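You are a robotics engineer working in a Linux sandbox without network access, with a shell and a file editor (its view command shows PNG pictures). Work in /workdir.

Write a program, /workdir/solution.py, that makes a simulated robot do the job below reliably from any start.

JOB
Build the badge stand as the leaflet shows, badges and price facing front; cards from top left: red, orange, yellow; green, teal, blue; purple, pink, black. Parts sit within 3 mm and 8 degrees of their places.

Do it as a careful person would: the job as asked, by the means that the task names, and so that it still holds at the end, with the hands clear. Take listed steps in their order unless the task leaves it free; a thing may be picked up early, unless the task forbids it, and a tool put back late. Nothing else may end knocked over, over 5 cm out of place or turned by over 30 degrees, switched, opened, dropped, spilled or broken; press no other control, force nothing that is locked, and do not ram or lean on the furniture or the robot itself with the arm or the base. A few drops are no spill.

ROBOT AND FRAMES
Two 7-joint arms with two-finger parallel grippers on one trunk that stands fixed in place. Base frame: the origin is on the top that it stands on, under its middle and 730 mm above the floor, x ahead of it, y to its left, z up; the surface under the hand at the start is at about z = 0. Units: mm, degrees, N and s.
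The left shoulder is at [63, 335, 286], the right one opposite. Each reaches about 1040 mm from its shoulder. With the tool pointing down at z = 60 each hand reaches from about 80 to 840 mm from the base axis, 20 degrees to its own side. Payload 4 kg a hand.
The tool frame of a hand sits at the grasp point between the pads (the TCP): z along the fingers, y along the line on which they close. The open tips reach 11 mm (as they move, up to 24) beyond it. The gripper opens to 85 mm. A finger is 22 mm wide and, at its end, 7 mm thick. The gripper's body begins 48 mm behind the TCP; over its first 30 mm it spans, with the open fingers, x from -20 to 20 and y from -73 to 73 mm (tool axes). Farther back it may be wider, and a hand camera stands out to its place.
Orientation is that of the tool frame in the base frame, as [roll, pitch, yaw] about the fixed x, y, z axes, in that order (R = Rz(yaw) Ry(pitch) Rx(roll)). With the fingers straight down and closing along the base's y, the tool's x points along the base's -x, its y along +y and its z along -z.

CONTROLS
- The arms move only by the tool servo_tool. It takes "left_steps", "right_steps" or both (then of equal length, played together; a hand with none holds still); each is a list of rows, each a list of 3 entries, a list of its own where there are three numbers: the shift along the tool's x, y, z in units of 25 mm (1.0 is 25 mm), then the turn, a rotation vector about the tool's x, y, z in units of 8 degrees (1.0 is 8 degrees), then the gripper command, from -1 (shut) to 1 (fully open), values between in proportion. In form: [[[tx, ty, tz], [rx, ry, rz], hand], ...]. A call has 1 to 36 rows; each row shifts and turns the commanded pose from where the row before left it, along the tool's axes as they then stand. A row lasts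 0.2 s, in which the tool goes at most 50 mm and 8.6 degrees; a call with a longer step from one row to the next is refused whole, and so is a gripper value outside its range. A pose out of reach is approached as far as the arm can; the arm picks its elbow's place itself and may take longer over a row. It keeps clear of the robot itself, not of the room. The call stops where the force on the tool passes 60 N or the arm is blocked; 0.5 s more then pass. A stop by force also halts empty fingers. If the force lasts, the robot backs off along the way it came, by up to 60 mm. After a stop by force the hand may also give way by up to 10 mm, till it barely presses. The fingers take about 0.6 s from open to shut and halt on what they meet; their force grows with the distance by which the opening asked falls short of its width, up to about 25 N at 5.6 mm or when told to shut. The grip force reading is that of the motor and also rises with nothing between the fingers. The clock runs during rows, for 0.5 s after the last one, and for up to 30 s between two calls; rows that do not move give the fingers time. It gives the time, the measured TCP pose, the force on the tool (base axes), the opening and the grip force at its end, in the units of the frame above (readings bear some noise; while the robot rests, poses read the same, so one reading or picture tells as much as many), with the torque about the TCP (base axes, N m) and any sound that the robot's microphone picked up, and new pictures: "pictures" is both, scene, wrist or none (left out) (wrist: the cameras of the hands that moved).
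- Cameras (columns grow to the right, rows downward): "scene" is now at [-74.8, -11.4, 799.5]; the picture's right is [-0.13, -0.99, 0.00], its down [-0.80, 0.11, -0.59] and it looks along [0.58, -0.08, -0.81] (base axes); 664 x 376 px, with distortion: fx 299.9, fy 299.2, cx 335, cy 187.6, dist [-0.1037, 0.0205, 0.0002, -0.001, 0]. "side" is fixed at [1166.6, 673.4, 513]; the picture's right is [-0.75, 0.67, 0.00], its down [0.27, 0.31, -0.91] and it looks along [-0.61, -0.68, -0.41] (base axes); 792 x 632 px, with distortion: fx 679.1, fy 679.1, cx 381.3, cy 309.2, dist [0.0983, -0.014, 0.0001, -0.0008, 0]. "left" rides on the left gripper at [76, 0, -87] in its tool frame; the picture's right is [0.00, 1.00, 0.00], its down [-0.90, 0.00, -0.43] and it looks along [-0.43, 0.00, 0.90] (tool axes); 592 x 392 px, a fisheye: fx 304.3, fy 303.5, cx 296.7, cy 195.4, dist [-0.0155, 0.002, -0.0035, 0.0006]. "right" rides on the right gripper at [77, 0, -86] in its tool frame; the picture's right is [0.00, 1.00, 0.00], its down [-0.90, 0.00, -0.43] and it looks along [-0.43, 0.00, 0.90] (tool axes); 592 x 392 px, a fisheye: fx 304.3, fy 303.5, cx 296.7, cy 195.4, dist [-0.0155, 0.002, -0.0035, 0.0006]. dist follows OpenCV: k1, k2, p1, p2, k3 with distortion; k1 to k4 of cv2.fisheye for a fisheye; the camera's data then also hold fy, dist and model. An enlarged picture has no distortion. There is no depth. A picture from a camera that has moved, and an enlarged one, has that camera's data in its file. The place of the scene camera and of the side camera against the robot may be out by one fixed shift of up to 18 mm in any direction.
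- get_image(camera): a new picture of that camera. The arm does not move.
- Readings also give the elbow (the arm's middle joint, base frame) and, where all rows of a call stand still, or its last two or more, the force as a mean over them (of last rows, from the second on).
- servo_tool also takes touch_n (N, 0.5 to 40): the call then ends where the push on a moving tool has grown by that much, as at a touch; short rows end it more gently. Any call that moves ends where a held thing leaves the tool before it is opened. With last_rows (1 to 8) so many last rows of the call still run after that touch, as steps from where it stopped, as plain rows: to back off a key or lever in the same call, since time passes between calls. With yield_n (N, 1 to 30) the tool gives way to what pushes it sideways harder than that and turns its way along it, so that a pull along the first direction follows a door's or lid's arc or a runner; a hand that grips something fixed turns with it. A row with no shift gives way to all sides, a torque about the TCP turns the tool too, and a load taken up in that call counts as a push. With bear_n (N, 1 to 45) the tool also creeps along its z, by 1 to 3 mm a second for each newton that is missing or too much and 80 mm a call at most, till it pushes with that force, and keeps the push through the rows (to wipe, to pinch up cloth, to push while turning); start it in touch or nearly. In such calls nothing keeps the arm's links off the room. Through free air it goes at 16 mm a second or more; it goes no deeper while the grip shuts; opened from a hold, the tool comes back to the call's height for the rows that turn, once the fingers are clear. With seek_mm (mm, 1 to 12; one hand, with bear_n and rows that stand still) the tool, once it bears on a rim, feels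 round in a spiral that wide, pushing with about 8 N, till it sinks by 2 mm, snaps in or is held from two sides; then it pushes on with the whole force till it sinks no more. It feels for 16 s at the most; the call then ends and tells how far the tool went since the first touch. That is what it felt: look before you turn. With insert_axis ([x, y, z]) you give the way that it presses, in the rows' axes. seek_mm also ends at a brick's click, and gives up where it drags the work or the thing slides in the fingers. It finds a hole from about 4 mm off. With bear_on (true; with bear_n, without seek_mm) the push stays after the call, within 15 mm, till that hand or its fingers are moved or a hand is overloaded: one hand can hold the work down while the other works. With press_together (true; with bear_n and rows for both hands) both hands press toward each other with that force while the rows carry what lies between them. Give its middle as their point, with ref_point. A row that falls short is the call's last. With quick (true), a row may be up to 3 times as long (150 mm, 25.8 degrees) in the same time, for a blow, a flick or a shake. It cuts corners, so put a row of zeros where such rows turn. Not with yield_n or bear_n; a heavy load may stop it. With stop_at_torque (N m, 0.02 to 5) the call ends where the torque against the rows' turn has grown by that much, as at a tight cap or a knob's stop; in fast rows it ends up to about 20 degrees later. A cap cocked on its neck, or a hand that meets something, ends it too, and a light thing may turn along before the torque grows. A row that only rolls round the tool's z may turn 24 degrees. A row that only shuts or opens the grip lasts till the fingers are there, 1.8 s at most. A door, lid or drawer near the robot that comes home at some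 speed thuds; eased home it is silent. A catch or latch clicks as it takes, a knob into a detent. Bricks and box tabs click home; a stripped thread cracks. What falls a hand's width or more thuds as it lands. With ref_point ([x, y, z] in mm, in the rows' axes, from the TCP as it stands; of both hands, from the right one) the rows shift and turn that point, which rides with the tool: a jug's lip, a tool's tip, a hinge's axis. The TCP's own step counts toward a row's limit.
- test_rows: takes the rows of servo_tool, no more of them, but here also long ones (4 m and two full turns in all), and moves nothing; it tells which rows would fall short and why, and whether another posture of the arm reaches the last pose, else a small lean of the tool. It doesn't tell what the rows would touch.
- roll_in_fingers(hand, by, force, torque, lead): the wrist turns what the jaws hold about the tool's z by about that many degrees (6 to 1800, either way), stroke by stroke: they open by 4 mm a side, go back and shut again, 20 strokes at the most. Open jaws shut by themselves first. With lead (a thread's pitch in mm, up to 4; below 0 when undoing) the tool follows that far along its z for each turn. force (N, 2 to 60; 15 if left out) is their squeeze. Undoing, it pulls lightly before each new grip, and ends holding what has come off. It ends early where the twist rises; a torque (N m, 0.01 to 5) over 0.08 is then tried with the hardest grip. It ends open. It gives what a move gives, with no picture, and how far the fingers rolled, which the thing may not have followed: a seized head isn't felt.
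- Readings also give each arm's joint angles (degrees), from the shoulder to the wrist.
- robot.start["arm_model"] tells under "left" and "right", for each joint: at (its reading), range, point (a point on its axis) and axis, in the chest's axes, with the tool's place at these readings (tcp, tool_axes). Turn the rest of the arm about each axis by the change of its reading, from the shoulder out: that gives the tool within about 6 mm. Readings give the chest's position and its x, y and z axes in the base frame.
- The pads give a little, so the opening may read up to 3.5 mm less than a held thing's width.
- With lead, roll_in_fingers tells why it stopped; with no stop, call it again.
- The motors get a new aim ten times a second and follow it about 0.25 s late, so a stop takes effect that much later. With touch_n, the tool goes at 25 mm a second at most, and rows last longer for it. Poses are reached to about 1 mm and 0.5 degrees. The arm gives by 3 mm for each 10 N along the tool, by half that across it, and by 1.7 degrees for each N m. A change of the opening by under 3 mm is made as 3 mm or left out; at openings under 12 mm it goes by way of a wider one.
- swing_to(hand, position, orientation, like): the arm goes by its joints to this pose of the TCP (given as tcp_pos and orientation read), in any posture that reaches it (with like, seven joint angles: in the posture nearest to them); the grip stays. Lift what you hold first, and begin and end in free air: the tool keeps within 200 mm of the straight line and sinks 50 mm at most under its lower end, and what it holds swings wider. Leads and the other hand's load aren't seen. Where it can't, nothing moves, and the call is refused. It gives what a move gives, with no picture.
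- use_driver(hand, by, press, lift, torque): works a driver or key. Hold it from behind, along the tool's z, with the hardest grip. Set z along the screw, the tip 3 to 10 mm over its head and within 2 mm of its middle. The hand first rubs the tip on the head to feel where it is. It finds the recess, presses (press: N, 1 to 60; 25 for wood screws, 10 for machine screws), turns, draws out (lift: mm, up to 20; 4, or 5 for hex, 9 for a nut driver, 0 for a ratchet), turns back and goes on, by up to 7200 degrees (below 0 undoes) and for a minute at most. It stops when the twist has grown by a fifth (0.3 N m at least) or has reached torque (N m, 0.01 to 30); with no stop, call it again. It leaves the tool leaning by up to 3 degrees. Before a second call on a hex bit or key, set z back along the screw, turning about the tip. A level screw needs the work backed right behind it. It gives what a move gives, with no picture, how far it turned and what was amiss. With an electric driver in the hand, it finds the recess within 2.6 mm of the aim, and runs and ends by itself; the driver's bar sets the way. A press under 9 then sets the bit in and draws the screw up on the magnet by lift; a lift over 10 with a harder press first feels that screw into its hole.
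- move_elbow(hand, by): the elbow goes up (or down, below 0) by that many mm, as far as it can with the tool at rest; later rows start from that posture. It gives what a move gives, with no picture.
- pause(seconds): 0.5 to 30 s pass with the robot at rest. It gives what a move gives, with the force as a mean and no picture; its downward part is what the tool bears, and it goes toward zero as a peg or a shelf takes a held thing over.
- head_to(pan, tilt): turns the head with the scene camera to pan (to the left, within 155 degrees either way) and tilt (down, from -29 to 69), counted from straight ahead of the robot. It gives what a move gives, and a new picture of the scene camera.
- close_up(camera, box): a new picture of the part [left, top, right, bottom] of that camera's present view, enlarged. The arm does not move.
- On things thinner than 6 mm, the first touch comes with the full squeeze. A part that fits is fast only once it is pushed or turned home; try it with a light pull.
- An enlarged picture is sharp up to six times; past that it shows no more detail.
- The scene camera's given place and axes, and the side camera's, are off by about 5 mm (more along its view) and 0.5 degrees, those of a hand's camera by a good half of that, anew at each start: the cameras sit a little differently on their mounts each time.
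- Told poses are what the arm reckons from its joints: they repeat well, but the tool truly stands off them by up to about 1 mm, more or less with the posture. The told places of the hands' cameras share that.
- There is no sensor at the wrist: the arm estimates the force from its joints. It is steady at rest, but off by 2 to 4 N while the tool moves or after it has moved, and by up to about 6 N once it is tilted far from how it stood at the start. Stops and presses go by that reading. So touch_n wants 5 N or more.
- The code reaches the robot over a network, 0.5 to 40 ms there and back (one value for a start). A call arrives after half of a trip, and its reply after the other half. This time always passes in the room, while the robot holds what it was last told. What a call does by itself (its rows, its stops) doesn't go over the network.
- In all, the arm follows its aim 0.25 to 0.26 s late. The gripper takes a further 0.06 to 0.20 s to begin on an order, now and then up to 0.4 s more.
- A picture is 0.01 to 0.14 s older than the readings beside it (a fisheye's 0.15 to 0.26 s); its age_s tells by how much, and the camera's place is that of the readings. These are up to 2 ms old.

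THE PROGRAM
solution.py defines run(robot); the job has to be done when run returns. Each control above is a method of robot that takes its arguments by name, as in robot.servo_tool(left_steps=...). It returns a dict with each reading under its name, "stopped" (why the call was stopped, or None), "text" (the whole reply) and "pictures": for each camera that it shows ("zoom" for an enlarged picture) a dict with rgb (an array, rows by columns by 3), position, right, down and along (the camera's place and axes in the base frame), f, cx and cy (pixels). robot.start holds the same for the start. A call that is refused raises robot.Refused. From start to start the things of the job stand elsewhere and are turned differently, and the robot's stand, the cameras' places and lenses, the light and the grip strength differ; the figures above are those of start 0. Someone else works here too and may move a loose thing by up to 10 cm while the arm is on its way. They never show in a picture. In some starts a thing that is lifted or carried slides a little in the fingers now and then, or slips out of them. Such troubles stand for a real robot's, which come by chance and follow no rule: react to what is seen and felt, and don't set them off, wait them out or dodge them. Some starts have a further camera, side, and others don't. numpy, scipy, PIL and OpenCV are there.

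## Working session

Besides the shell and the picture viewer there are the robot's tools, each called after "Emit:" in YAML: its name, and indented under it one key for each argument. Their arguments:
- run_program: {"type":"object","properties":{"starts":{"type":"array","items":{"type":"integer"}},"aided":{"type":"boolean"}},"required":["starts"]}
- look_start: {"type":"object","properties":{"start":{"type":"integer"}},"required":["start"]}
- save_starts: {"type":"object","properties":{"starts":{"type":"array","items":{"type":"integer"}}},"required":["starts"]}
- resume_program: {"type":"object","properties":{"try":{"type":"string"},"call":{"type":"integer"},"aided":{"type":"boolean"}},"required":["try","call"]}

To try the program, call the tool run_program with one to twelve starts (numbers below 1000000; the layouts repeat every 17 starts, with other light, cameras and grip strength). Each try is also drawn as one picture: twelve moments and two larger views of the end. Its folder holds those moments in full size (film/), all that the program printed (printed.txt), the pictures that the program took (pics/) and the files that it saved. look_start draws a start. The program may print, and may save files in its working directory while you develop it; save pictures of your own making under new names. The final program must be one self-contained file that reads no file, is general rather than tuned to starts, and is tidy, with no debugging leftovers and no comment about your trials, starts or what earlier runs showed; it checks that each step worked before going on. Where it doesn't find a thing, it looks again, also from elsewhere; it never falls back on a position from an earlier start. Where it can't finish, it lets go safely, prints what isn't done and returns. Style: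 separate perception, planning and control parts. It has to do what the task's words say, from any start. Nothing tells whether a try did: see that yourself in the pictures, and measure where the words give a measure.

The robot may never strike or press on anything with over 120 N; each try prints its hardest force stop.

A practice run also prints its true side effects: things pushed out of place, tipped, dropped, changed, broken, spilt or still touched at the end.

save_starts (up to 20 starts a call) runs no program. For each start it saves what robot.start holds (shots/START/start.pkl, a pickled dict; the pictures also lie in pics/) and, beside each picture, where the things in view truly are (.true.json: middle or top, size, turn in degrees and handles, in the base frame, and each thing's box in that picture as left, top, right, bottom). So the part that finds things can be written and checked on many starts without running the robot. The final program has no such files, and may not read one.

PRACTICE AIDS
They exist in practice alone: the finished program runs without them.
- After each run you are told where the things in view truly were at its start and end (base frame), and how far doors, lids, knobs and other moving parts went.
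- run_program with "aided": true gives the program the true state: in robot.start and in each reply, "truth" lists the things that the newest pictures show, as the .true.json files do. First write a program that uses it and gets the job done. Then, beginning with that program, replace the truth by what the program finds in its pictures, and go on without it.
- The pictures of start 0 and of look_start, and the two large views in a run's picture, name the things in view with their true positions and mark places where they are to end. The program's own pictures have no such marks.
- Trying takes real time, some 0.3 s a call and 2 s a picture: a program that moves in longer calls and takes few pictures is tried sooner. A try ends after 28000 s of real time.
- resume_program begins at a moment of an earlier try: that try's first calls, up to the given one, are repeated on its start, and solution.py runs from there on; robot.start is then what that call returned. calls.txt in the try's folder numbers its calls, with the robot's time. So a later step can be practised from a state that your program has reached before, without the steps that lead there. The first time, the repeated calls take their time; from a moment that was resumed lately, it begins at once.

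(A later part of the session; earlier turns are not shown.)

```bash
cd /workdir; cat src/f_control.py; cat src/b2_parts.py
```

```text
# ============================================================================
# Control: one arm's motion, grip and camera.
# ============================================================================


class Trouble(Exception):
    """A step did not work."""


class Mislaid(Trouble):
    """A part is not where it was taken to be."""

    def __init__(self, part, why):
        super().__init__(f"the {part.name} {why}")
        self.part = part


class Arm:
    """Drives one arm and remembers what it was last told and what it holds."""

    def __init__(self, robot, side, readings):
        self.robot, self.side, self.readings = robot, side, readings
        self.kin = Kinematics(robot.start, side)
        self.mount = Body("mount", None, np.eye(4))
        self.lens = Picture(robot.start["pictures"][side], self.mount)
        self.sign = 1 if side == "left" else -1
        self.aim = self.pose
        self.opening = 85.0
        self.load = None
        self.hold = self.grasp = None
        self.held_width = 0.0

    def read(self, name):
        return self.readings[f"{self.side}_{name}"]

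    @property
    def pose(self):
        return pose(Rotation.from_euler("xyz", self.read("orientation"), degrees=True).as_matrix(), self.read("tcp_pos"))

    @property
    def width(self):
        return min(max(self.read("gripper_width"), 0.0), 85.0)

    def bodies(self, T=None, opening=None):
        """The hand and forearm as they stand, or as they would stand at T."""
        elbow = vec(*self.read("elbow")) if T is None else self.kin.elbow(T)
        T = self.pose if T is None else T
        hand = Body("hand", hand_shape(round(self.width if opening is None else opening)), T)
        return [hand, link_body(self.kin.wrist(T), elbow, 50)]

    def laden(self, T):
        """The hand, the forearm and the load, as they would stand at T."""
        if self.load is None:
            return self.bodies(T, max(self.width, self.opening))
        return self.bodies(T) + [self.load.moved(T @ self.hold)]

    def call(self, action, way=(), **arguments):
        reply = action(**arguments)
        self.readings.update(reply)
        if reply["stopped"] or "out of reach" in reply["text"]:
            self.aim = self.pose
        self.check_load("left the tool" in (reply["stopped"] or ""), way)
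        return reply["stopped"] or ("out of reach" if "out of reach" in reply["text"] else None)

    def check_load(self, gone=False, way=()):
        """Keeps the load's pose up to date.  If it has slipped out, it did so a little way back."""
        if self.load is not None:
            self.load.pose = self.pose @ self.hold
            if gone or self.width < self.held_width / 2:
                part, self.load, self.aim = self.load, None, self.pose
                if way:
                    part.pose = way[max(0, np.argmin([sum(gap(T, self.aim)) for T in way]) - 2)] @ self.hold
                raise Mislaid(part, "slipped out of the fingers")

    def follow(self, poses, rest=0, **options):
        """Goes through the poses, one a row, then rests; returns why it stopped early, if it did."""
        grip = float(np.clip(self.opening / 42.5 - 1, -1, 1))
        poses = list(poses) + [poses[-1] if len(poses) else self.aim] * rest
        for first in range(0, len(poses), 36):
            batch = [self.aim] + poses[first:first + 36]
            steps = [untwist(inv(a) @ b) for a, b in zip(batch, batch[1:])]
            rows = [[(step[:3] / 25).tolist(), (step[3:] / 8).tolist(), grip] for step in steps]
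            stopped = self.call(self.robot.servo_tool, batch, **{f"{self.side}_steps": rows}, pictures="none", **options)
            distance, angle = gap(batch[-1], self.pose)
            if stopped or distance > 25 or angle > 10:
                self.aim = self.pose
                return stopped or "fell short"
            self.aim = batch[-1]
        return None

    def move(self, waypoints, rest=2, pace=45.0, **options):
        """Runs smoothly through the waypoints."""
        stopped = self.follow(self.kin.rows(self.aim, waypoints, pace), rest, **options)
        if not stopped and rest >= 2:
            self.aim = blend(self.aim, self.pose, 0.4)
        return stopped

    def journey(self, waypoints, rest):
        """A long move; it starts with the elbow up, since the arm lets it wander."""
        if abs(self.read("joint angles")[2]) > 35:
            self.call(self.robot.move_elbow, hand=self.side, by=300)
        return self.move(waypoints, rest)

    def creep(self, T):
        """Goes to a pose close by; the arm ignores the smallest steps, so it comes in from above."""
        return self.move([raised(T, 3), T], 3, pace=4, touch_n=9)

    def swing(self, T):
        """Rises into the open air and goes to T by the joints, into the elbow-up posture."""
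        self.move([self.kin.eased(at_height(self.aim, max(self.aim[2, 3], OPEN_AIR + 30)))], 0)
        angles = Rotation.from_matrix(T[:3, :3]).as_euler("xyz", degrees=True)
        if self.pose[2, 3] > OPEN_AIR:
            with contextlib.suppress(self.robot.Refused):
                self.call(self.robot.swing_to, hand=self.side, position=T[:3, 3].tolist(),
                          orientation=angles.tolist(), like=self.kin.posture(T).tolist())
        self.aim = self.pose

    def grip(self, opening):
        self.opening = opening
        self.follow([], rest=3)

    def clasp(self, width, delicate):
        """Closes on something of that width, and tells whether it is between the fingers."""
        if not delicate:
            self.grip(0)
            return max(width - 3.5, 0.6) < self.width < width + 2
        for short in (1.2, 1.7, 2.2):
            self.grip(width - short)
            if self.read("finger_force") > 1.4:
                return self.width < width + 2.5
            self.grip(width + 5)
        return False

    def take(self, part, hold):
        """`grasp` is how the part was gripped, `hold` how it was last seen to lie in the hand."""
        self.load, self.hold, self.grasp, self.held_width = part, hold, hold, self.width
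        self.check_load()

    def correct(self, hold):
        """Takes in a measured hold; one that is far from the grasp shows that the part has slid."""
        distance, angle = gap(hold @ shift(*self.load.kind.middle), self.grasp @ shift(*self.load.kind.middle))
        self.hold, self.grasp = hold, hold if distance > 3 or angle > 2 else self.grasp

    def view(self, T, screens=()):
        """What the camera would cover with the tool at T."""
        view = copy.copy(self.lens)
        view.stance, view.screens = Body("stance", None, T @ CAMERA_MOUNT), list(screens)
        return view

    def box_around(self, points, margin=8.0):
        """The part of the camera's picture that holds the points."""
        view = self.view(self.pose)
        uv = view.project(points)
        low, high = uv.min(0) - margin, uv.max(0) + margin
        low, high = np.clip(low, 0, view.size - 41), np.clip(high, 40, view.size - 1)
        return [*low.tolist(), *np.maximum(high, low + 40).tolist()]

    def picture(self, screens, points=None):
        """A wide picture, or a close-up of the points."""
        if points is None:
            data = self.robot.get_image(camera=self.side)["pictures"][self.side]
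        else:
            data = self.robot.close_up(camera=self.side, box=self.box_around(points))["pictures"]["zoom"]
        return Picture(data, self.mount, screens)


# ============================================================================
# The kit.  A part's origin is the middle of its foot, x runs along it, z is up,
# and a printed front faces -y.  The base's origin is the middle of its top and
# its x points to the stand's front.
# ============================================================================

MAT_TOP = 9.0
BASE_SIZE = (178.0, 250.0, 20.0)
CHEEK_SLOT = (-9.0, 98.0)
SLATE_SLOT = 76.0
CHEEK_STEPS = ((46.0, 35.0), (0.0, 65.0), (-46.0, 95.0))
CHEEK_NOTCH = (23.5, 6.0)
RAIL_SIZE = (256.0, 22.0, 22.0)
RAIL_NOTCH = (7.0, 5.0)
CARD_PITCH = 62.0
CARD_LEAN = 2.0
POST_HOLE = 114.0
POST_LENGTH = 104.0
HEADER_HEIGHT = 42.0
CARD_ROWS = (("red", "orange", "yellow"), ("green", "teal", "blue"), ("purple", "pink", "black"))


def base_shape():
    shape = Shape()
    a, b, depth = BASE_SIZE[0] / 2, BASE_SIZE[1] / 2, BASE_SIZE[2]
    shape.plate([(-a, -depth), (a, -depth), (a, 0), (-a, 0)], 2 * b, foot=False)
    shape.solid((-a, -b, -depth), (a, b, 0))
    for side in (-1, 1):
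        shape.slot(vec(CHEEK_SLOT[0], side * CHEEK_SLOT[1], 0), X * 70.6, Y * 3.2)
    shape.slot(vec(SLATE_SLOT, 0, 0), X * 1.7, Y * 35.5)
    return shape


def cheek_shape():
    shape = Shape()
    outline, risers = [(-70, 0), (70, 0)], (70, 23, -23, -70)
    for (x, top), front, back in zip(CHEEK_STEPS, risers, risers[1:]):
        near, far, floor = x + CHEEK_NOTCH[0] / 2, x - CHEEK_NOTCH[0] / 2, top - CHEEK_NOTCH[1]
        outline += [(front, top), (near, top), (near, floor), (far, floor), (far, top), (back, top)]
        shape.solid((front, -3, 0), (-70, 3, floor))
        shape.solid((front, -3, 0), (near, 3, top))
        shape.solid((far, -3, 0), (back, 3, top))
    shape.plate(outline, 6.0)
    return shape


def bar_shape(height, notches=()):
    shape = Shape()
    a, b = RAIL_SIZE[0] / 2, RAIL_SIZE[1] / 2
    half, depth = RAIL_NOTCH[0] / 2, RAIL_NOTCH[1]
    cuts = [corner for x in notches for corner in ((x - half, 0), (x - half, depth), (x + half, depth), (x + half, 0))]
    shape.plate([(-a, 0), *cuts, (a, 0), (a, height), (-a, height)], 2 * b + 0.15)
    shape.solid((-a, -b, 0), (a, b, height))
    return shape


def rail_shape(drilled):
    top = RAIL_SIZE[2]
    shape = bar_shape(top, (-CHEEK_SLOT[1], CHEEK_SLOT[1]))
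    for x in (-CARD_PITCH, 0, CARD_PITCH):
        shape.slot(vec(x, 0, top), X * 28.5, Y * 1.1)
    for x in (-POST_HOLE, POST_HOLE) if drilled else ():
        shape.ring(vec(x, 0, top), 6.1, Z, hole=True)
    return shape


def header_shape():
    shape = bar_shape(HEADER_HEIGHT)
    for side in (-1, 1):
        shape.ring(vec(side * POST_HOLE, 0, 0), 6.1, -Z, hole=True)
        for a, b, face, inward in shape.frame(vec(0, side * 11.1, 21), X * 120, Z * 17, side * Y):
            shape.edge(a, b, face, face, dark=inward)
    return shape


def sheet_shape(width, thickness, height):
    shape = Shape()
    a, cut = width / 2, 1.5
    shape.plate([(cut - a, 0), (a - cut, 0), (a, cut), (a, height), (-a, height), (-a, cut)], thickness)
    shape.solid((-a, -thickness / 2, 0), (a, thickness / 2, height))
    return shape


def card_shape():
    shape = sheet_shape(56.0, 1.5, 70.0)
    for a, b, face, _ in shape.frame(vec(0, -0.9, 35.9), X * 25.25, Z * 23.3, -Y):
        shape.edge(a, b, face, face)
    shape.solid((-18, -7, 26), (18, 0, 46))
    shape.solid((-12, -7, 17), (12, 0, 55))
    return shape


def holder_shape(length, width, height):
    shape = Shape()
    a = length / 2
    shape.plate([(-a, 0), (a, 0), (a, height), (-a, height)], width, foot=False)
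    shape.solid((-a, -width / 2, 0), (a, width / 2, height))
    return shape


def leaflet_shape():
    """The board, and the room that its prop takes behind it."""
    shape = Shape()
    shape.plate([(-210, 0), (210, 0), (210, 297), (-210, 297)], 1.0)
    shape.solid((-210, 0, 0), (210, 3, 297))
    shape.solid((-210, 10, 0), (210, 130, 260))
    return shape


class Kind:
    """A sort of part: its shape, the holder it waits in, and how it is gripped and seated.

    pinches  grips from above that leave the foot free: (x, lowest z of the pads, closing axis, width)
    clasps   grips for a part that lies anyhow: (middle, closing axis, width)
    depth    how far it sinks into its place
    turns    the ways round that it fits there
    heel     how far it is tipped to enter with one corner first
    play     how far it may stray in its place, along and about its axes
    slump    how far it tips forward there once it is let go
    flips    the ways to lie that have the same outline: (axis, angle)
    printed  the band of heights where its front is printed
    """

    def __init__(self, name, shape, pinches=(), clasps=(), depth=11.0, turns=(0,), heel=0.0, holder=None,
                 play=(1.0, 1.0, 0.8, 1.5, 0.3, 0.8), slump=0.0, flips=(), printed=None):
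        self.name, self.shape, self.pinches, self.clasps, self.holder = name, shape, pinches, clasps, holder
        self.depth, self.turns, self.heel, self.play, self.slump = depth, turns, heel, np.array(play), slump
        self.printed = printed
        self.height = shape.corners[:, 2].max()
        self.middle = Z * self.height / 2
        self.flips = [shift(*self.middle) @ turn(*flip) @ shift(*-self.middle) for flip in ((Z, 0), *flips)]
        self.foot = np.outer((-1, 1), X * (0 if isinstance(shape, Rod) else shape.corners[:, 0].max()))
        self.landmarks = np.vstack([s.landmarks() for s in (shape, holder) if s])
        self.cocks = [shift(*self.foot[int(angle > 0)] - 0.55 * angle * X) @ turn(Y, angle) @
                      shift(*-self.foot[int(angle > 0)]) for angle in (-9, -4, 4, 9) if holder]


def bar_kind(name, shape, height, lows, depth, rolls):
    places = (0, -20, 20, -45, 45, -66, 66, -76, 76)
    pinches = [(x, low, Y, RAIL_SIZE[1]) for low in lows for x in places]
    clasps = [((x, 0, height / 2), axis, width) for x in (*places, -112, 112)
              for axis, width in ((Y, RAIL_SIZE[1]), (Z, height))]
    return Kind(name, shape, pinches, clasps, depth, (0, 180),
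                play=(1.0, 1.0, 0.8, 0.4, 0.15, 0.3), flips=[(X, roll) for roll in rolls])


HALF_TURNS = ((X, 180), (Y, 180), (Z, 180))
BASE = Kind("base", base_shape(), play=(0.9, 0.9, 0.7, 0.06, 0.06, 0.1))
LEAFLET = Kind("leaflet", leaflet_shape())
CHEEK = Kind("cheek", cheek_shape(), [(-40, 62, Y, 6), (-52, 62, Y, 6), (8, 40, Y, 6), (25, 24, Y, 6)],
             [((17, 0, 32.5), Z, 65), ((-10, 0, 32.5), Z, 65), ((-46.5, 0, 79), X, 47), ((36, 0, 17.5), Z, 35),
              ((62, 0, 17.5), Z, 35), *(((x, 0, z), Y, 6) for x, z in ((0, 18), (-52, 18), (52, 18), (-52, 75)))],
             heel=1.9, holder=holder_shape(80, 26.6, 14), play=(1.0, 1.0, 0.8, 0.6, 0.1, 0.2))
RAIL = bar_kind("plain rail", rail_shape(False), RAIL_SIZE[2], (4, 11), 11.0, (90, 180, 270))
DRILLED = bar_kind("drilled rail", rail_shape(True), RAIL_SIZE[2], (4, 11), 11.0, (90, 180, 270))
HEADER = bar_kind("header", header_shape(), HEADER_HEIGHT, (16, 26), 16.0, (180,))
CARD = Kind("card", card_shape(), [(x, 58.5, Y, 1.5) for x in (0, -15, 15)],
            [((0, -2.6, 36), X, 38), *(((0, 0, z), X, 56) for z in (35, 25, 45, 12, 58)), ((0, -2.6, 36), Z, 38),
             *(((x, 0, z), Y, 1.5) for x, z in ((0, 5), (-22, 6), (22, 6), (-22, 64), (22, 64), (0, 65))),
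             *(((x, 0, 35), Z, 70) for x in (-17, 17, 0))],
            holder=holder_shape(48, 16.3, 10), play=(0.8, 0.6, 0.8, 2.0, 0.3, 0.6), slump=4.0,
            flips=HALF_TURNS, printed=(30, 63))
POST = Kind("dowel", Rod(6.0, POST_LENGTH, 1.2), [(0, 74, Y, 12)],
            [((0, 0, z), apply(turn(Z, roll), Y), 12) for z in sorted(range(7, 100, 5), key=lambda z: abs(z - 40))
             for roll in (0, 13, -13, 25, -25)], 16.0,
            range(0, 360, 45), holder=Rod(14, 18, 0.3), play=(1.0, 1.0, 0.8, 1.0, 1.0, 0.01))
SLATE = Kind("price slate", sheet_shape(70.0, 3.0, 32.0), [(0, 14, X, 70)],
             [*(((x, 0, 16), Z, 32) for x in (0, -12, 12, -27, 27)), *(((0, 0, z), X, 70) for z in (16, 8, 24)),
              *(((x, 0, 16), Y, 3) for x in (0, -28, 28))], 9.0,
             heel=2.8, holder=holder_shape(48, 15.8, 12), flips=HALF_TURNS, printed=(19.5, 27))
KIT = {HEADER: 1, RAIL: 2, DRILLED: 1, CHEEK: 2, POST: 2, CARD: 9, SLATE: 1}


class Part(Body):
    """A part of the kit, with the holder that it came in, if it has one.

    `anchor` is where it was found or built in; later measurements start from there, so they do not drift.
    A sheet's `colour` is that of its rim as the camera saw it, and its `tint` is the same against white.
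    """

    def __init__(self, kind, at):
        super().__init__(kind.name, kind.shape, at)
        self.kind = kind
        self.holders = [Body("holder", kind.holder, levelled(at))] if kind.holder else []
        self.colour = self.tint = None
        self.anchor = at
        self.shoved = 0

    @property
    def middle(self):
        return apply(self.pose, self.kind.middle)

    @property
    def stands(self):
        """Whether it stands on its foot in a slot or a hole, where the fingers will set it straight."""
        cocked = abs(self.pose[2, 0]) * self.kind.foot[1, 0] > 2
        return self.kind.holder is not None and tilt_of(self.pose) < 9 and not cocked

    @property
    def gripped(self):
        """The pose that it takes between the fingers."""
        return levelled(self.pose) if self.stands else self.pose


# ============================================================================
# The robot's hand, in its tool frame.
# ============================================================================

CAMERA_MOUNT = shift(76.5, 0, -86.2) @ turn(Z, 90) @ turn(X, -25.5)
PAD_HALF = 11.0


def fingertip(opening):
    """How far the tips reach beyond the grasp point."""
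    return 24.5 - 57.15 * (1 - math.sqrt(1 - ((opening / 2 - 6) / 57.15) ** 2))


@functools.lru_cache(maxsize=None)
def hand_shape(opening):
    shape = Shape()
    inner, tip, knuckle = opening / 2, fingertip(opening), 64 + opening * 10 / 85
    heights = [tip - 37, tip - 42, *np.linspace(tip - 47, -70, 7)]
    outer = [inner + 22, inner + 29, *np.minimum(np.linspace(inner + 37, knuckle + 8, 6), knuckle)]
    within = np.maximum(np.linspace(inner + 1, 4, 8), 4)
    for s in (-1, 1):
        shape.solid((-PAD_HALF, s * inner, tip - 38), (PAD_HALF, s * (inner + 6.6), tip))
        shape.solid((-9, s * inner, tip - 38), (9, s * (inner + 13.5), tip - 6))
        for i, wide in enumerate((14, 14, 14, 20, 20, 20, 20, 20)):
            shape.solid((-wide, s * within[i], heights[i + 1]), (wide, s * outer[i], heights[i]))
    shape.solid((-20, -42, -100), (20, 42, -48))
    shape.solid((-39, -39, -145), (39, 39, -100))
    shape.solid((-47, -47, -355), (47, 47, -145))
    shape.solid((-57, -20, -123), (-30, 20, -82))
    shape.solid((62, -16, -116), (100, 16, -82))
    shape.solid((40, -47, -178), (88, 47, -138))
    return shape


def link_body(a, b, radius):
    half = np.linalg.norm(b - a) / 2
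    return Body("arm", block((-half - radius, -radius, -radius), (half, radius, radius)), spanning(a, b))
```

```bash
cd /workdir; cat src/c3_find.py; cat dev/trace.py
```

```text
REGION = ((200, -480), (930, 480))
STANCE_DOUBT = (1.0, 1.0, 1.0, 0.12, 0.12, 0.12)
LOOSE_IN_HOLDER = (2, 2, 0.5, 1.5, 0.3, 2)
LOOSE_ON_TABLE = (3, 2, 4, 1, 1, 1)
SLIGHTLY_OFF = (2.5, 2, 2.5, 3, 1.5, 1.5)
SITTING_HIGH = (0.5, 0.5, 2.2, 0, 1, 0)
BORNE_OUT = 0.5
PLAIN = 0.6
PRINT_CONTRAST = 0.055
CARD_TINTS = {
    "red": (0.81, 0.31, 0.3), "orange": (1.05, 0.63, 0.34), "yellow": (1.08, 0.94, 0.38),
    "green": (0.43, 0.66, 0.44), "teal": (0.3, 0.61, 0.65), "blue": (0.32, 0.45, 0.74),
    "purple": (0.52, 0.39, 0.66), "pink": (1.02, 0.69, 0.82), "black": (0.26, 0.26, 0.27),
}


Trial = collections.namedtuple("Trial", "merit grade shown poses")


def patch(xs, ys, zs):
    return np.array(list(itertools.product(xs, ys, zs)), float)


def in_view(body, points, face, picture, others):
    """Where these points of one of the body's faces lie in the picture, and which of them it shows."""
    points, eye = apply(body.pose, points), picture.pose[:3, 3]
    uv = picture.project(points)
    keep = picture.holds(uv) & (unit(eye - points) @ body.pose[:3, :3] @ face > 0.3)
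    for other in [o for o in others if o is not body] + picture.screens:
        keep &= ~hidden(points, eye, other, 1.5)
    return uv, keep


def colours_at(body, points, face, picture, others):
    uv, keep = in_view(body, points, face, picture, others)
    return picture.sample(uv[keep]) + 3 if keep.any() else np.zeros((0, 3))


def print_on(kind, sheet, side, picture, others):
    """From 1 to -1, how plainly the band of print shows on the front (side -1) or back of a sheet; 0 if out of view."""
    width, front, _ = np.abs(sheet.shape.corners[:8]).max(0)
    xs, zs = np.arange(7 - width, width - 7, 0.7), np.arange(*kind.printed, 0.7)
    uv, keep = in_view(sheet, patch(xs, [side * front], zs), side * Y, picture, others)
    keep = ndimage.binary_erosion(keep.reshape(len(xs), -1), iterations=3, border_value=1)
    if keep.mean() < 0.35:
        return 0.0
    face = np.log(picture.sample(uv) + 20).reshape(*keep.shape, 3)
    detail = np.abs(cv2.GaussianBlur(face, (0, 0), 0.8) - cv2.GaussianBlur(face, (0, 0), 2.4)).max(-1)
    return float(np.tanh(2 * math.log(np.percentile(detail[keep], 92) / PRINT_CONTRAST + 1e-6)))


def has_colour(sheet, colour, pictures, others):
    """Whether the sheet's rim shows that colour, allowing for light and shade."""
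    width, front, top = np.abs(sheet.shape.corners[:8]).max(0)
    seen = np.vstack([colours_at(sheet, patch(np.linspace(5 - width, width - 5, 12), [side * front], (3.5, top - 3.5)),
                                 side * Y, picture, others) for side in (-1, 1) for picture in pictures])
    return not len(seen) or resembles(np.median(seen, 0), colour)


def is_drilled(rail, pictures, others):
    """Whether the rail's top is dark where the dowel holes would be."""
    ratios = []
    for picture, end in itertools.product(pictures, (-1, 1)):
        hole = colours_at(rail, patch(end * POST_HOLE + vec(-2, 2), (-2, 2), [22]), Z, picture, others)
        wood = colours_at(rail, patch(end * vec(97, 101), (-5, 5), [22]), Z, picture, others)
        if len(hole) and len(wood):
            ratios.append(np.median(hole) / np.median(wood))
    return bool(ratios) and np.median(ratios) < 0.68


def find_base(pictures, mounts):
    """Finds the base and, since it lies level on the mat, how the hand cameras sit on their mounts."""
    rest = shift(z=MAT_TOP + BASE_SIZE[2])
    for at in Survey(pictures, *REGION).candidates(BASE.landmarks, rest, range(0, 360, 2), 3):
        base = Part(BASE, at)
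        for mount in mounts:
            mount.pose = np.eye(4)
        free = {base: (5, 5, 0.3, 0.05, 0.05, 1.5), **{mount: (4, 4, 7, 0.4, 0.4, 0.4) for mount in mounts}}
        if Fit(pictures, [base], free, starts=48).support(base) > 0.65:
            return base
    return None


def calibrate(base, pictures, mounts):
    free = {base: (2, 2, 0.2, 0.03, 0.03, 0.5), **{mount: (3, 3, 3, 0.3, 0.3, 0.3) for mount in mounts}}
    free.update({picture.stance: (0.4, 0.4, 0.4, 0.04, 0.04, 0.04) for picture in pictures})
    Fit(pictures, [base], free, starts=6)
    base.anchor = base.pose


def locate(kind, count, pictures, known, rest, yaws, spread, area=lambda survey: True):
    """Up to `count` things of that kind that the pictures bear out, clear of what is known."""
    trials = []
    survey = Survey(pictures, *REGION, known)
    for at in survey.candidates(kind.landmarks, rest, yaws, 2 * count + 8, area(survey)):
        group = [Part(kind, at)]
        group += group[0].holders
        if clearance(group, known) > (2 if kind.holder else -3):
            fit = Fit(pictures, group, dict.fromkeys(group, spread), known, starts=8)
            shown = [fit.shown(body) for body in group]
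            trials.append((np.dot(shown, [fit.support(body) for body in group]) / (sum(shown) + 20), group))
    found, taken = [], []
    for support, group in sorted(trials, key=lambda trial: -trial[0]):
        if support > 0.38 and len(found) < count and clearance(group, taken) > 1:
            found.append(group[0])
            taken += group
    return found


def unjammed(part, at, others):
    """The pose, slid along the part's length or height to where it sinks least into other things."""
    slides = [at @ shift(*by * axis) for by in sorted(range(-15, 16, 3), key=abs) for axis in (X, Z)]
    return max(slides, key=lambda T: clearance([part.moved(T)], others, -1.5))


def try_pose(pictures, part, carriers, guess, spread, scene, starts):
    """Fits the part from one guess: its merit, how plainly all is there, and the poses of the part and its carriers."""
    stances = {picture.stance: picture.stance.pose for picture in pictures}
    trials = [part.moved(guess), *(carrier.moved(carrier.anchor) for carrier in carriers)]
    free = dict(zip(trials, [spread, *(carrier.kind.play for carrier in carriers)]))
    others = scene.bodies(part, *carriers)
    fit = Fit(pictures, trials, {**free, **dict.fromkeys(stances, STANCE_DOUBT)}, others, starts)
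    grade = min([fit.grade(trials[0]), *(fit.support(trial) + 0.25 for trial in trials[1:])])
    merit = sum(map(fit.merit, trials))
    if part.kind.printed and not carriers:
        merit -= 8 * sum(side * print_on(part.kind, trials[0], side, picture, others)
                         for side in (-1, 1) for picture in pictures)
    for stance, given in stances.items():
        stance.pose = given
    return Trial(merit, grade, fit.shown(trials[0]), [trial.pose for trial in trials])


def weakness(trial):
    """Ranks fits at different places; many edges that only half agree do not make a strong one."""
    return 0.15 * trial.shown - trial.merit


def plausible(pictures, part, guesses, scene):
    """The fits from these guesses that the pictures bear out and that are clear of other things, best first."""
    trials, others = [], scene.bodies(part)
    for guess in guesses:
        trial = try_pose(pictures, part, (), guess, SLIGHTLY_OFF, scene, 12)
        there = part.moved(trial.poses[0])
        if trial.grade > BORNE_OUT and trial.shown > 25 and clearance([there], scene.bodies(part, *part.holders)) > -12 \
                and (part.colour is None or has_colour(there, part.colour, pictures, others)):
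            trials.append(trial)
    return sorted(trials, key=weakness)


def measure(pictures, part, carriers, guesses, scene):
    """Measures the part against what carries it; tells whether the pictures show it.

    Each guess is a pose and how unsure it is; the first stands unless another is plainly better.
    """
    best = None
    for tried, (guess, spread) in enumerate(guesses):
        if tried == 3 and best.grade > 0.7 and best is first:
            break
        trial = try_pose(pictures, part, carriers, guess, spread, scene, 32)
        if best is None:
            best = first = trial
        elif trial.merit > max(best.merit, first.merit + 3 + 0.025 * trial.shown):
            best = trial
    for body, at in zip([part, *carriers], best.poses if best.grade > BORNE_OUT else []):
        body.pose = at
    return best.grade > BORNE_OUT


class Scene:
    """The base, the parts and whatever else stands on the table."""

    def __init__(self, base, pictures):
        self.base = base
        self.parts = []
        self.mistaken = []
        self.mat = Survey(pictures, *REGION, [base]).mat(base)
        self.ground = [self.mat, Body("table", block((-200, -1000, -40), (1200, 1000, 0)), np.eye(4))]
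        self.fixtures = locate(LEAFLET, 1, pictures, [base], shift(z=3) @ turn(X, -29), range(56, 126, 2),
                               (5, 3, 2, 2, 0.2, 1), lambda survey: ~self.mat.covers(survey.grid))

    def bodies(self, *without):
        holders = [holder for part in self.parts for holder in part.holders]
        return [body for body in (self.base, *self.parts, *holders, *self.fixtures) if body not in without]

    def landing(self, points, part):
        """For each point, the spot just over whatever else lies below it."""
        bounds = [body.bounds() for body in self.bodies(part) + self.ground]
        return np.array([vec(x, y, 12 + max([0, *(high[2] for low, high in bounds
                                                  if low[0] < x < high[0] and low[1] < y < high[1] and low[2] < z)]))
                         for x, y, z in points])

    def of(self, *kinds):
        return [part for part in self.parts if part.kind in kinds]

    def lacking(self, *kinds):
        return sum(KIT[kind] for kind in kinds or KIT) - len(self.of(*kinds or KIT))

    def search(self, pictures):
        """Adds the parts that are still lacking, as far as the pictures show them."""
        for kinds, step, span in (((HEADER,), 1.5, 180), ((RAIL, DRILLED), 1.5, 180), ((CHEEK,), 3, 360),
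                                  ((POST,), 360, 360), ((CARD,), 6, 180), ((SLATE,), 6, 180)):
            kind, count = kinds[0], self.lacking(*kinds)
            if count <= 0:
                continue
            known = self.bodies() + [part for part in self.mistaken if part.kind is kind]
            for part in locate(kind, count, pictures, known, shift(z=MAT_TOP), np.arange(0, span, step),
                               LOOSE_IN_HOLDER if kind.holder else LOOSE_ON_TABLE,
                               lambda survey: kind.holder is None or self.mat.covers(survey.grid)):
                if kind is RAIL and is_drilled(part, pictures, self.bodies()):
                    part = Part(DRILLED, part.pose)
                if self.lacking(part.kind) > 0:
                    self.parts.append(part)

    def suspects(self, part, pictures, usual, centre):
        """Poses, likeliest first, where the pictures may show a mislaid part: its usual ones, or any near the centre."""
        usual = usual + [T @ cock for T in usual[-2:] for cock in part.kind.cocks[::3]]
        trials = plausible(pictures, part, usual, self)
        yield from (trial.poses[0] for trial in trials[:1] if trial.grade > 0.7)
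        known, low, high = self.bodies(part), centre * (1, 1, 0) - (210, 210, 20), centre * (1, 1, 0) + (210, 210, 190)
        anyhow = list(itertools.islice(EdgeCloud(pictures, low, high, known, part.colour).candidates(part.shape), 80))
        anyhow = distinct([*(unjammed(part, T, known) for T in anyhow[:3]), *anyhow], part.shape)
        supports = self.bodies(part, *self.fixtures) + self.ground
        guesses = [T for T in anyhow if abs(clearance([part.moved(T)], supports)) < 7][:13]
        survey = Survey(pictures, low[:2], high[:2], self.bodies(part, self.base))
        for ground in (self.mat, self.base):
            rest = shift(z=ground.bounds()[1][2] + part.shape.corners[:, 1].max()) @ turn(X, -90)
            guesses += survey.candidates(part.shape.probes(-1000 * Y), rest, np.arange(0, 180, 2), 3, ground.covers(survey.grid))
        sides = part.kind.flips[:2 if part.kind.printed else 1]
        trials += plausible(pictures, part, [T @ side for T in guesses for side in sides], self)
        yield from (trial.poses[0] for trial in sorted(trials, key=weakness))

    def confirm(self, part, pictures):
        """Finds exactly how a part lies, and which way up; tells whether the close-ups show it plainly."""
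        guesses = [part.pose @ flip for flip in part.kind.flips]
        guesses += [levelled(part.pose) @ cock for cock in part.kind.cocks if tilt_of(part.pose) < 15]
        trials = [trial for trial in plausible(pictures, part, guesses, self)[:1] if trial.grade > PLAIN]
        for trial in trials:
            part.pose = trial.poses[0]
            if isinstance(part.shape, Rod):
                ends = sorted(apply(part.pose, [0 * Z, POST_LENGTH * Z]), key=lambda end: end[2])
                part.pose = spanning(*ends) @ turn(Y, 90) @ shift(*-part.kind.middle)
        return bool(trials)

    def inspect(self, sheet, picture):
        """Takes a close look at a card or the slate: whether it is one, which way its print faces, and its tint."""
        if apply(inv(sheet.pose), picture.pose[:3, 3])[1] > 0:
            sheet.pose = sheet.pose @ turn(Z, 180)
        others = self.bodies(sheet)
        fit = Fit([picture], [sheet, *sheet.holders], dict.fromkeys([sheet, *sheet.holders], LOOSE_IN_HOLDER), others)
        if fit.shown(sheet) > 25 and fit.support(sheet) < 0.35:
            self.parts.remove(sheet)
            self.mistaken.append(sheet)
            return
        width, front, top = np.abs(sheet.shape.corners[:8]).max(0)
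        rim = colours_at(sheet, patch(np.linspace(6 - width, width - 6, 12), [-front], top - vec(2.5, 3.5, 4.5)),
                         -Y, picture, others)
        face = colours_at(sheet, patch(np.linspace(6 - width, width - 6, 45), [-front], top - np.arange(7, 22)),
                          -Y, picture, others)
        if len(rim) >= 30 and len(face) >= 550 and print_on(sheet.kind, sheet, -1, picture, others) > 0.3:
            sheet.colour = np.median(rim, 0)
            lighter = (face / sheet.colour).max(1)
            sheet.tint = sheet.colour / np.median(face[lighter >= np.percentile(lighter, 88)], 0)
            sheet.pose = levelled(sheet.pose) @ turn(X, sheet.kind.slump)

    def name_cards(self):
        """Gives each card the colour name that suits its tint, using each name once."""
        cards = self.of(CARD)
        seen, known = np.log([card.tint + 0.1 for card in cards]), np.log(np.array([*CARD_TINTS.values()]) + 0.1)
        seen += known.mean(0) - seen.mean(0)
        for card, name in zip(*linear_sum_assignment(((seen[:, None] - known) ** 2).sum(-1))):
            cards[card].name = f"{[*CARD_TINTS][name]} card"




import time as _time, pickle as _pickle, traceback as _tb
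np.set_printoptions(suppress=True,precision=2,linewidth=250)
_log=open('trace.txt','w');_n=[0];_calls=[0];_b=[None]
def _say(*a):
    print(f'[{_calls[0]} t={_b[0].arms[0].readings["t"]:.0f}]' if _b[0] else '',*a,file=_log,flush=True)
def _overlay(pic,fit):
    im=np.clip((pic.rgb[...,::-1]/255.)**.8*255,0,255).astype(np.uint8).copy()
    for p in fit.sets:
        if p.picture is not pic: continue
        for a,c,mt in zip(*pic_ends(p),p.match):
            m=(a+c)/2;a=m+(a-m)*.4;c=m+(c-m)*.4
            cv2.line(im,tuple(int(v) for v in a*16),tuple(int(v) for v in c*16),(255,0,255) if mt>.3 else (255,255,0),1,cv2.LINE_AA,4)
    return np.pad(im,((0,592-im.shape[0]),(0,0),(0,0)))
def pic_ends(p): return p.ends
def _slim(d): return dict(d,rgb=None,jpg=cv2.imencode('.jpg',np.asarray(d['rgb']),[1,96])[1])
def _kn(b): return next((k.name for k in (*KIT,BASE) if k.shape is b.shape),b.name)
_F=Fit.__init__
def _finit(self,pictures,bodies,free,others=(),starts=24):
    quiet=len({id(p.stance) for p in pictures})>4 or starts==12
    if not quiet:
        before={b:b.pose.copy() for b in free}
        st=dict(pics=[dict(data=_slim(p.data),stance=p.stance.pose.copy(),mount=p.mount.pose.copy(),screens=[(s.shape.boxes,s.pose) for s in p.screens]) for p in pictures],
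                bodies=[(_kn(b),b.pose.copy(),free.get(b)) for b in bodies],stances=[free.get(p.stance) for p in pictures],
                others=[(getattr(b,'kind',b).name,b.pose.copy(),b.shape.boxes) for b in others if b not in bodies])
    _F(self,pictures,bodies,free,others,starts)
    if quiet: return
    _n[0]+=1
    _pickle.dump(st,open(f'f{_n[0]:03d}.pkl','wb'))
    cv2.imwrite(f'f{_n[0]:03d}.jpg',np.hstack([_overlay(p,self) for p in pictures]),[1,85])
    _say(f'  fit{_n[0]}',' | '.join(f'{b.name[:6]} s={self.support(b):.2f}/{self.shown(b)} x={self.support(b,X):.2f} z={self.support(b,Z):.2f}'+f' m={self.merit(b):.0f}'+(f' d={untwist(inv(before[b])@b.pose)}' if b in before and i==0 else '') for i,b in enumerate(bodies)),
         *[f'st={untwist(inv(before[p.stance])@p.stance.pose)[:3]}' for p in {id(p.stance):p for p in pictures}.values() if p.stance in before])
Fit.__init__=_finit
_P=Picture.__init__
def _pinit(self,data,mount=None,screens=()):
    _P(self,data,mount,screens);self.data=data
    if _b[0]: _calls[0]+=1
Picture.__init__=_pinit
_C=Arm.call
def _call(self,action,*a,**k):
    _calls[0]+=1;r=_C(self,action,*a,**k)
    if 'by' in k or 'like' in k: _say('  ELBOW' if 'by' in k else '  SWING',self.side,np.array(self.read('joint angles')).round(0),self.kin.posture(self.pose).round(0))
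    if r: _say('  call',self.side,'stop:',r and r[:60],'pos',self.pose[:3,3],'F',np.array(self.read('ft_force')),'w',self.read('gripper_width'))
    t=self.readings.get('text','')
    for l in t.splitlines():
        if any(w in l.lower() for w in('sound','heard','thud','click','short','microphone')): _say('  text:',l[:200])
    return r
Arm.call=_call
def _wrap(cls,name,post=None,pre=None):
    f=getattr(cls,name)
    def w(self,*a,**k):
        if pre: pre(self,*a,**k)
        try: r=f(self,*a,**k)
        except Trouble as e:
            _say('TROUBLE in',name,type(e).__name__,e);raise
        if post: post(self,r,*a,**k)
        return r
    setattr(cls,name,w)
_wrap(Builder,'__init__',lambda s,r,*a:_b.__setitem__(0,s))
_wrap(Builder,'survey',lambda s,r:_say('SURVEY',[untwist(a.mount.pose) for a in s.arms],s.scene.base.pose[:3,3],' '.join(f'{p.name}({p.pose[0,3]:.0f},{p.pose[1,3]:.0f},{p.pose[2,3]:.0f},{yaw_of(p.pose):.0f})' for p in s.scene.parts)))
_wrap(Builder,'fill',pre=lambda s,seat:(_snapshot(s,f'seat{s.seats.index(seat):02d}'+'b'*seat.tries),_say('SEAT',seat.name)),post=lambda s,r,seat:_say('DONE',seat.name,untwist(inv(seat.rest())@seat.part.pose) if seat.part else None,_true_near(seat.part) if seat.part else ''))
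_wrap(Builder,'pick',pre=lambda s,g,*a:_say(' pick',g.arm.side,g.part.pose[:3,3],'tool',g.tool[:3,3],'lean',round(180-tilt_of(g.at(g.part.gripped))),'w',g.width,'open',g.opening),
      post=lambda s,r,g,*a:_say('  held w',g.arm.read('gripper_width'),'f',g.arm.read('finger_force'),'J',np.array(g.arm.read('joint angles')).round(0)))
_M=measure
def measure(pictures,part,carriers,guesses,scene):
    r=_M(pictures,part,carriers,guesses,scene)
    seat=next((x for x in _b[0].seats if not x.part and x.suits(part)),None)
    _say('   err',r,len(pictures),untwist(inv(seat.goal(0))@part.pose) if seat else part.pose[:3,3]);return r
_wrap(Builder,'press_home',lambda s,r,a,seat,n:_say('  pressed',n,r,untwist(inv(seat.goal(0))@a.load.pose) if a.load else None,'F',np.array(a.read('ft_force'))))
_wrap(Builder,'reach',lambda s,r,a,*g,**k:r is None and _say('  NOREACH',a.side,len(g)))
_wrap(Builder,'review',pre=lambda s:_say(' REVIEW'),post=lambda s,r:_say(' REVIEWED',r));_wrap(Builder,'sits',lambda s,r,p,seat,pics:(not r or len(pics)>4) and _say('  SITS',r,seat.name,untwist(inv(seat.rest())@p.pose)))
_wrap(Builder,'shove',pre=lambda s,p:_say(' SHOVE',p.name))
_wrap(Builder,'install');_wrap(Builder,'set_down',pre=lambda s,*a:_say(' SETDOWN'))
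_wrap(Builder,'rescue',pre=lambda s,*a:_say(' RESCUE'));_wrap(Builder,'show',lambda s,r,g:_say('  shown',g.part.pose[:3,2],'hold',untwist(g.arm.hold@g.tool)))
_wrap(Builder,'hand_over',lambda s,r,g,t:_say('  HANDED',r,t.arm.side,t.tool[:3,3],t.tool[:3,2],'w',t.arm.width,'F',np.array(t.arm.read('ft_force'))))
_wrap(Arm,'clasp',lambda s,r,w,d:(d or not r) and _say('  clasp',r,w,s.width,s.read('finger_force')))
_L=plausible
def plausible(pictures,part,guesses,scene):
    _tr.clear();r=_L(pictures,part,guesses,scene);_say('   plausible',len(pictures),*[(round(t.merit),round(float(t.grade),2),apply(t.poses[0],part.kind.middle).round().tolist()) for t in r[:3]],*_tr[:12]);return r
_tr=[];_TP=try_pose
def try_pose(*a):
    r=_TP(*a);_tr.append(f'{r.merit:.0f}/{r.grade:.2f}');return r
_wrap(Scene,'confirm',lambda s,r,p,pics:_say('  wayup',r,p.middle,'y',p.pose[:3,1],'z',p.pose[:3,2]),lambda S,p,pics:_pickle.dump(dict(scene=_state(S),part=S.parts.index(p),pics=_pics(pics),truth=dict(_truth.get('all',{}))),open(f'way{_calls[0]}.pkl','wb')))
_wrap(Builder,'find_again',pre=lambda s,p,seat:(_snapshot(s,f'lost{_calls[0]}',(s.scene.parts.index(p),s.seats.index(seat))),_say(' LOOKING for',p.name,p.pose[:3,3],f'lost{_calls[0]}')),post=lambda s,r,p,seat:_say(' FOUND',p.name,p.middle,'x',p.pose[:3,0],'z',p.pose[:3,2],_true_near(p)))
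def _pics(pics): return [dict(data=p.data,stance=p.stance.pose.copy(),mount=p.mount.pose.copy(),screens=[(x.shape.boxes,x.pose) for x in p.screens]) for p in pics]
def _state(S): return dict(base=S.base.pose,mat=(S.mat.shape.boxes,S.mat.pose),fixtures=[f.pose for f in S.fixtures],
        parts=[(p.kind.name,p.name,p.pose,[h.pose for h in p.holders],p.tint,p.anchor) for p in S.parts],colours=[p.colour for p in S.parts])
def _scene(st):
    K={k.name:k for k in KIT};S=Scene.__new__(Scene);S.base=Part(BASE,st['base']);S.mistaken=[];S.parts=[]
    sh=Shape();sh.boxes=st['mat'][0];S.mat=Body('mat',sh,st['mat'][1]);S.ground=[S.mat,Body('table',block((-200,-1000,-40),(1200,1000,0)),np.eye(4))]
    S.fixtures=[Part(LEAFLET,T) for T in st['fixtures']]
    for k,n,T,hs,tint,por in st['parts']:
        p=Part(K[k],T);p.name,p.tint,p.anchor=n,tint,T if por is None else por;p.colour=None if tint is None else tint*vec(185,170,145)
        for h,H in zip(p.holders,hs): h.pose=H
        S.parts.append(p)
    for p,c in zip(S.parts,st.get('colours',())): p.colour=c
    return S
def _snapshot(s,name,lost=None):
    r=s.arms[0].robot
    _pickle.dump(dict(scene=_state(s.scene),call=_calls[0],lost=lost,seats=[s.scene.parts.index(x.part) if x.part else None for x in s.seats],
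        arms=[(a.aim,a.opening,a.mount.pose) for a in s.arms],readings={k:v for k,v in s.arms[0].readings.items() if k not in('pictures','truth')},
        start={k:(v if k!='pictures' else {c:v[c] for c in HANDS}) for k,v in r.start.items() if k!='truth'}),open(name+'.pkl','wb'))
def _restore(robot,st):
    class R:
        start=st['start'];Refused=getattr(robot,'Refused',None)
        def __getattr__(s,n): return getattr(robot,n)
    b=Builder(R());b.arms[0].readings.update(st['readings']);b.scene=_scene(st['scene']);b.steps=leaflet_steps(b.scene.base);_calls[0]=st['call']
    for x,i in zip(b.seats,st['seats']): x.part=None if i is None else b.scene.parts[i]
    for a,(aim,op,m) in zip(b.arms,st['arms']): a.aim,a.opening,a.mount.pose=aim,op,m
    return b
def _dump_recover(S,p,pics,usual,region):
    _pickle.dump(dict(scene=_state(S),part=S.parts.index(p),pics=_pics(pics),usual=usual,region=region,truth=dict(_truth.get('all',{}))),open(f'rec{_calls[0]}.pkl','wb'))
_wrap(Scene,'suspects',None,_dump_recover)
_truth={}
def _dump_search(s,pics):
    _pickle.dump(dict(base=s.base.pose,pics=[dict(data=p.data,stance=p.stance.pose.copy(),mount=p.mount.pose.copy(),screens=[(x.shape.boxes,x.pose) for x in p.screens]) for p in pics]),open('search.pkl','wb'))
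_wrap(Scene,'search',lambda s,r,pics:_say('SEARCH lacking',s.lacking(),len(pics)),_dump_search)
_wrap(Scene,'inspect',lambda s,r,p,pic:_say('   inspect',p.name,p.pose[:2,3],round(yaw_of(p.pose)),p.tint,'' if p in s.parts else 'MISTAKEN'))
class _Spy:
    def __init__(s,r): s.r=r;s.start=r.start;s.Refused=r.Refused
    def __getattr__(s,n):
        f=getattr(s.r,n)
        def g(**k):
            out=f(**k);_truth['now']=out.get('truth') or _truth.get('now')
            if n in('close_up','get_image'):
                for t in out.get('truth') or []: _truth.setdefault('all',{})[t['name']]=t
            return out
        return g
def _true_near(p):
    c=p.corners().mean(0);ts=_truth.get('now') or []
    if isinstance(ts,dict): ts=[t for v in ts.values() for t in (v['things'] if isinstance(v,dict) else v)]
    ts=[t for t in ts if 'centre' in t]
    if not ts: return ''
    t=min(ts,key=lambda t:np.linalg.norm(c-t['centre']));return f"TRUE {t['name']} {t['centre']} yaw {t['yaw']} tilt {t['tilt']} z {t.get('foot_top_z')}"
_run=run
def run(robot):
    t=_time.time()
    try: _run(_Spy(robot))
    except Exception: _say(_tb.format_exc());print(_tb.format_exc()[-600:])
    _say('END real',round(_time.time()-t),'cpu',round(_time.process_time()))
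```

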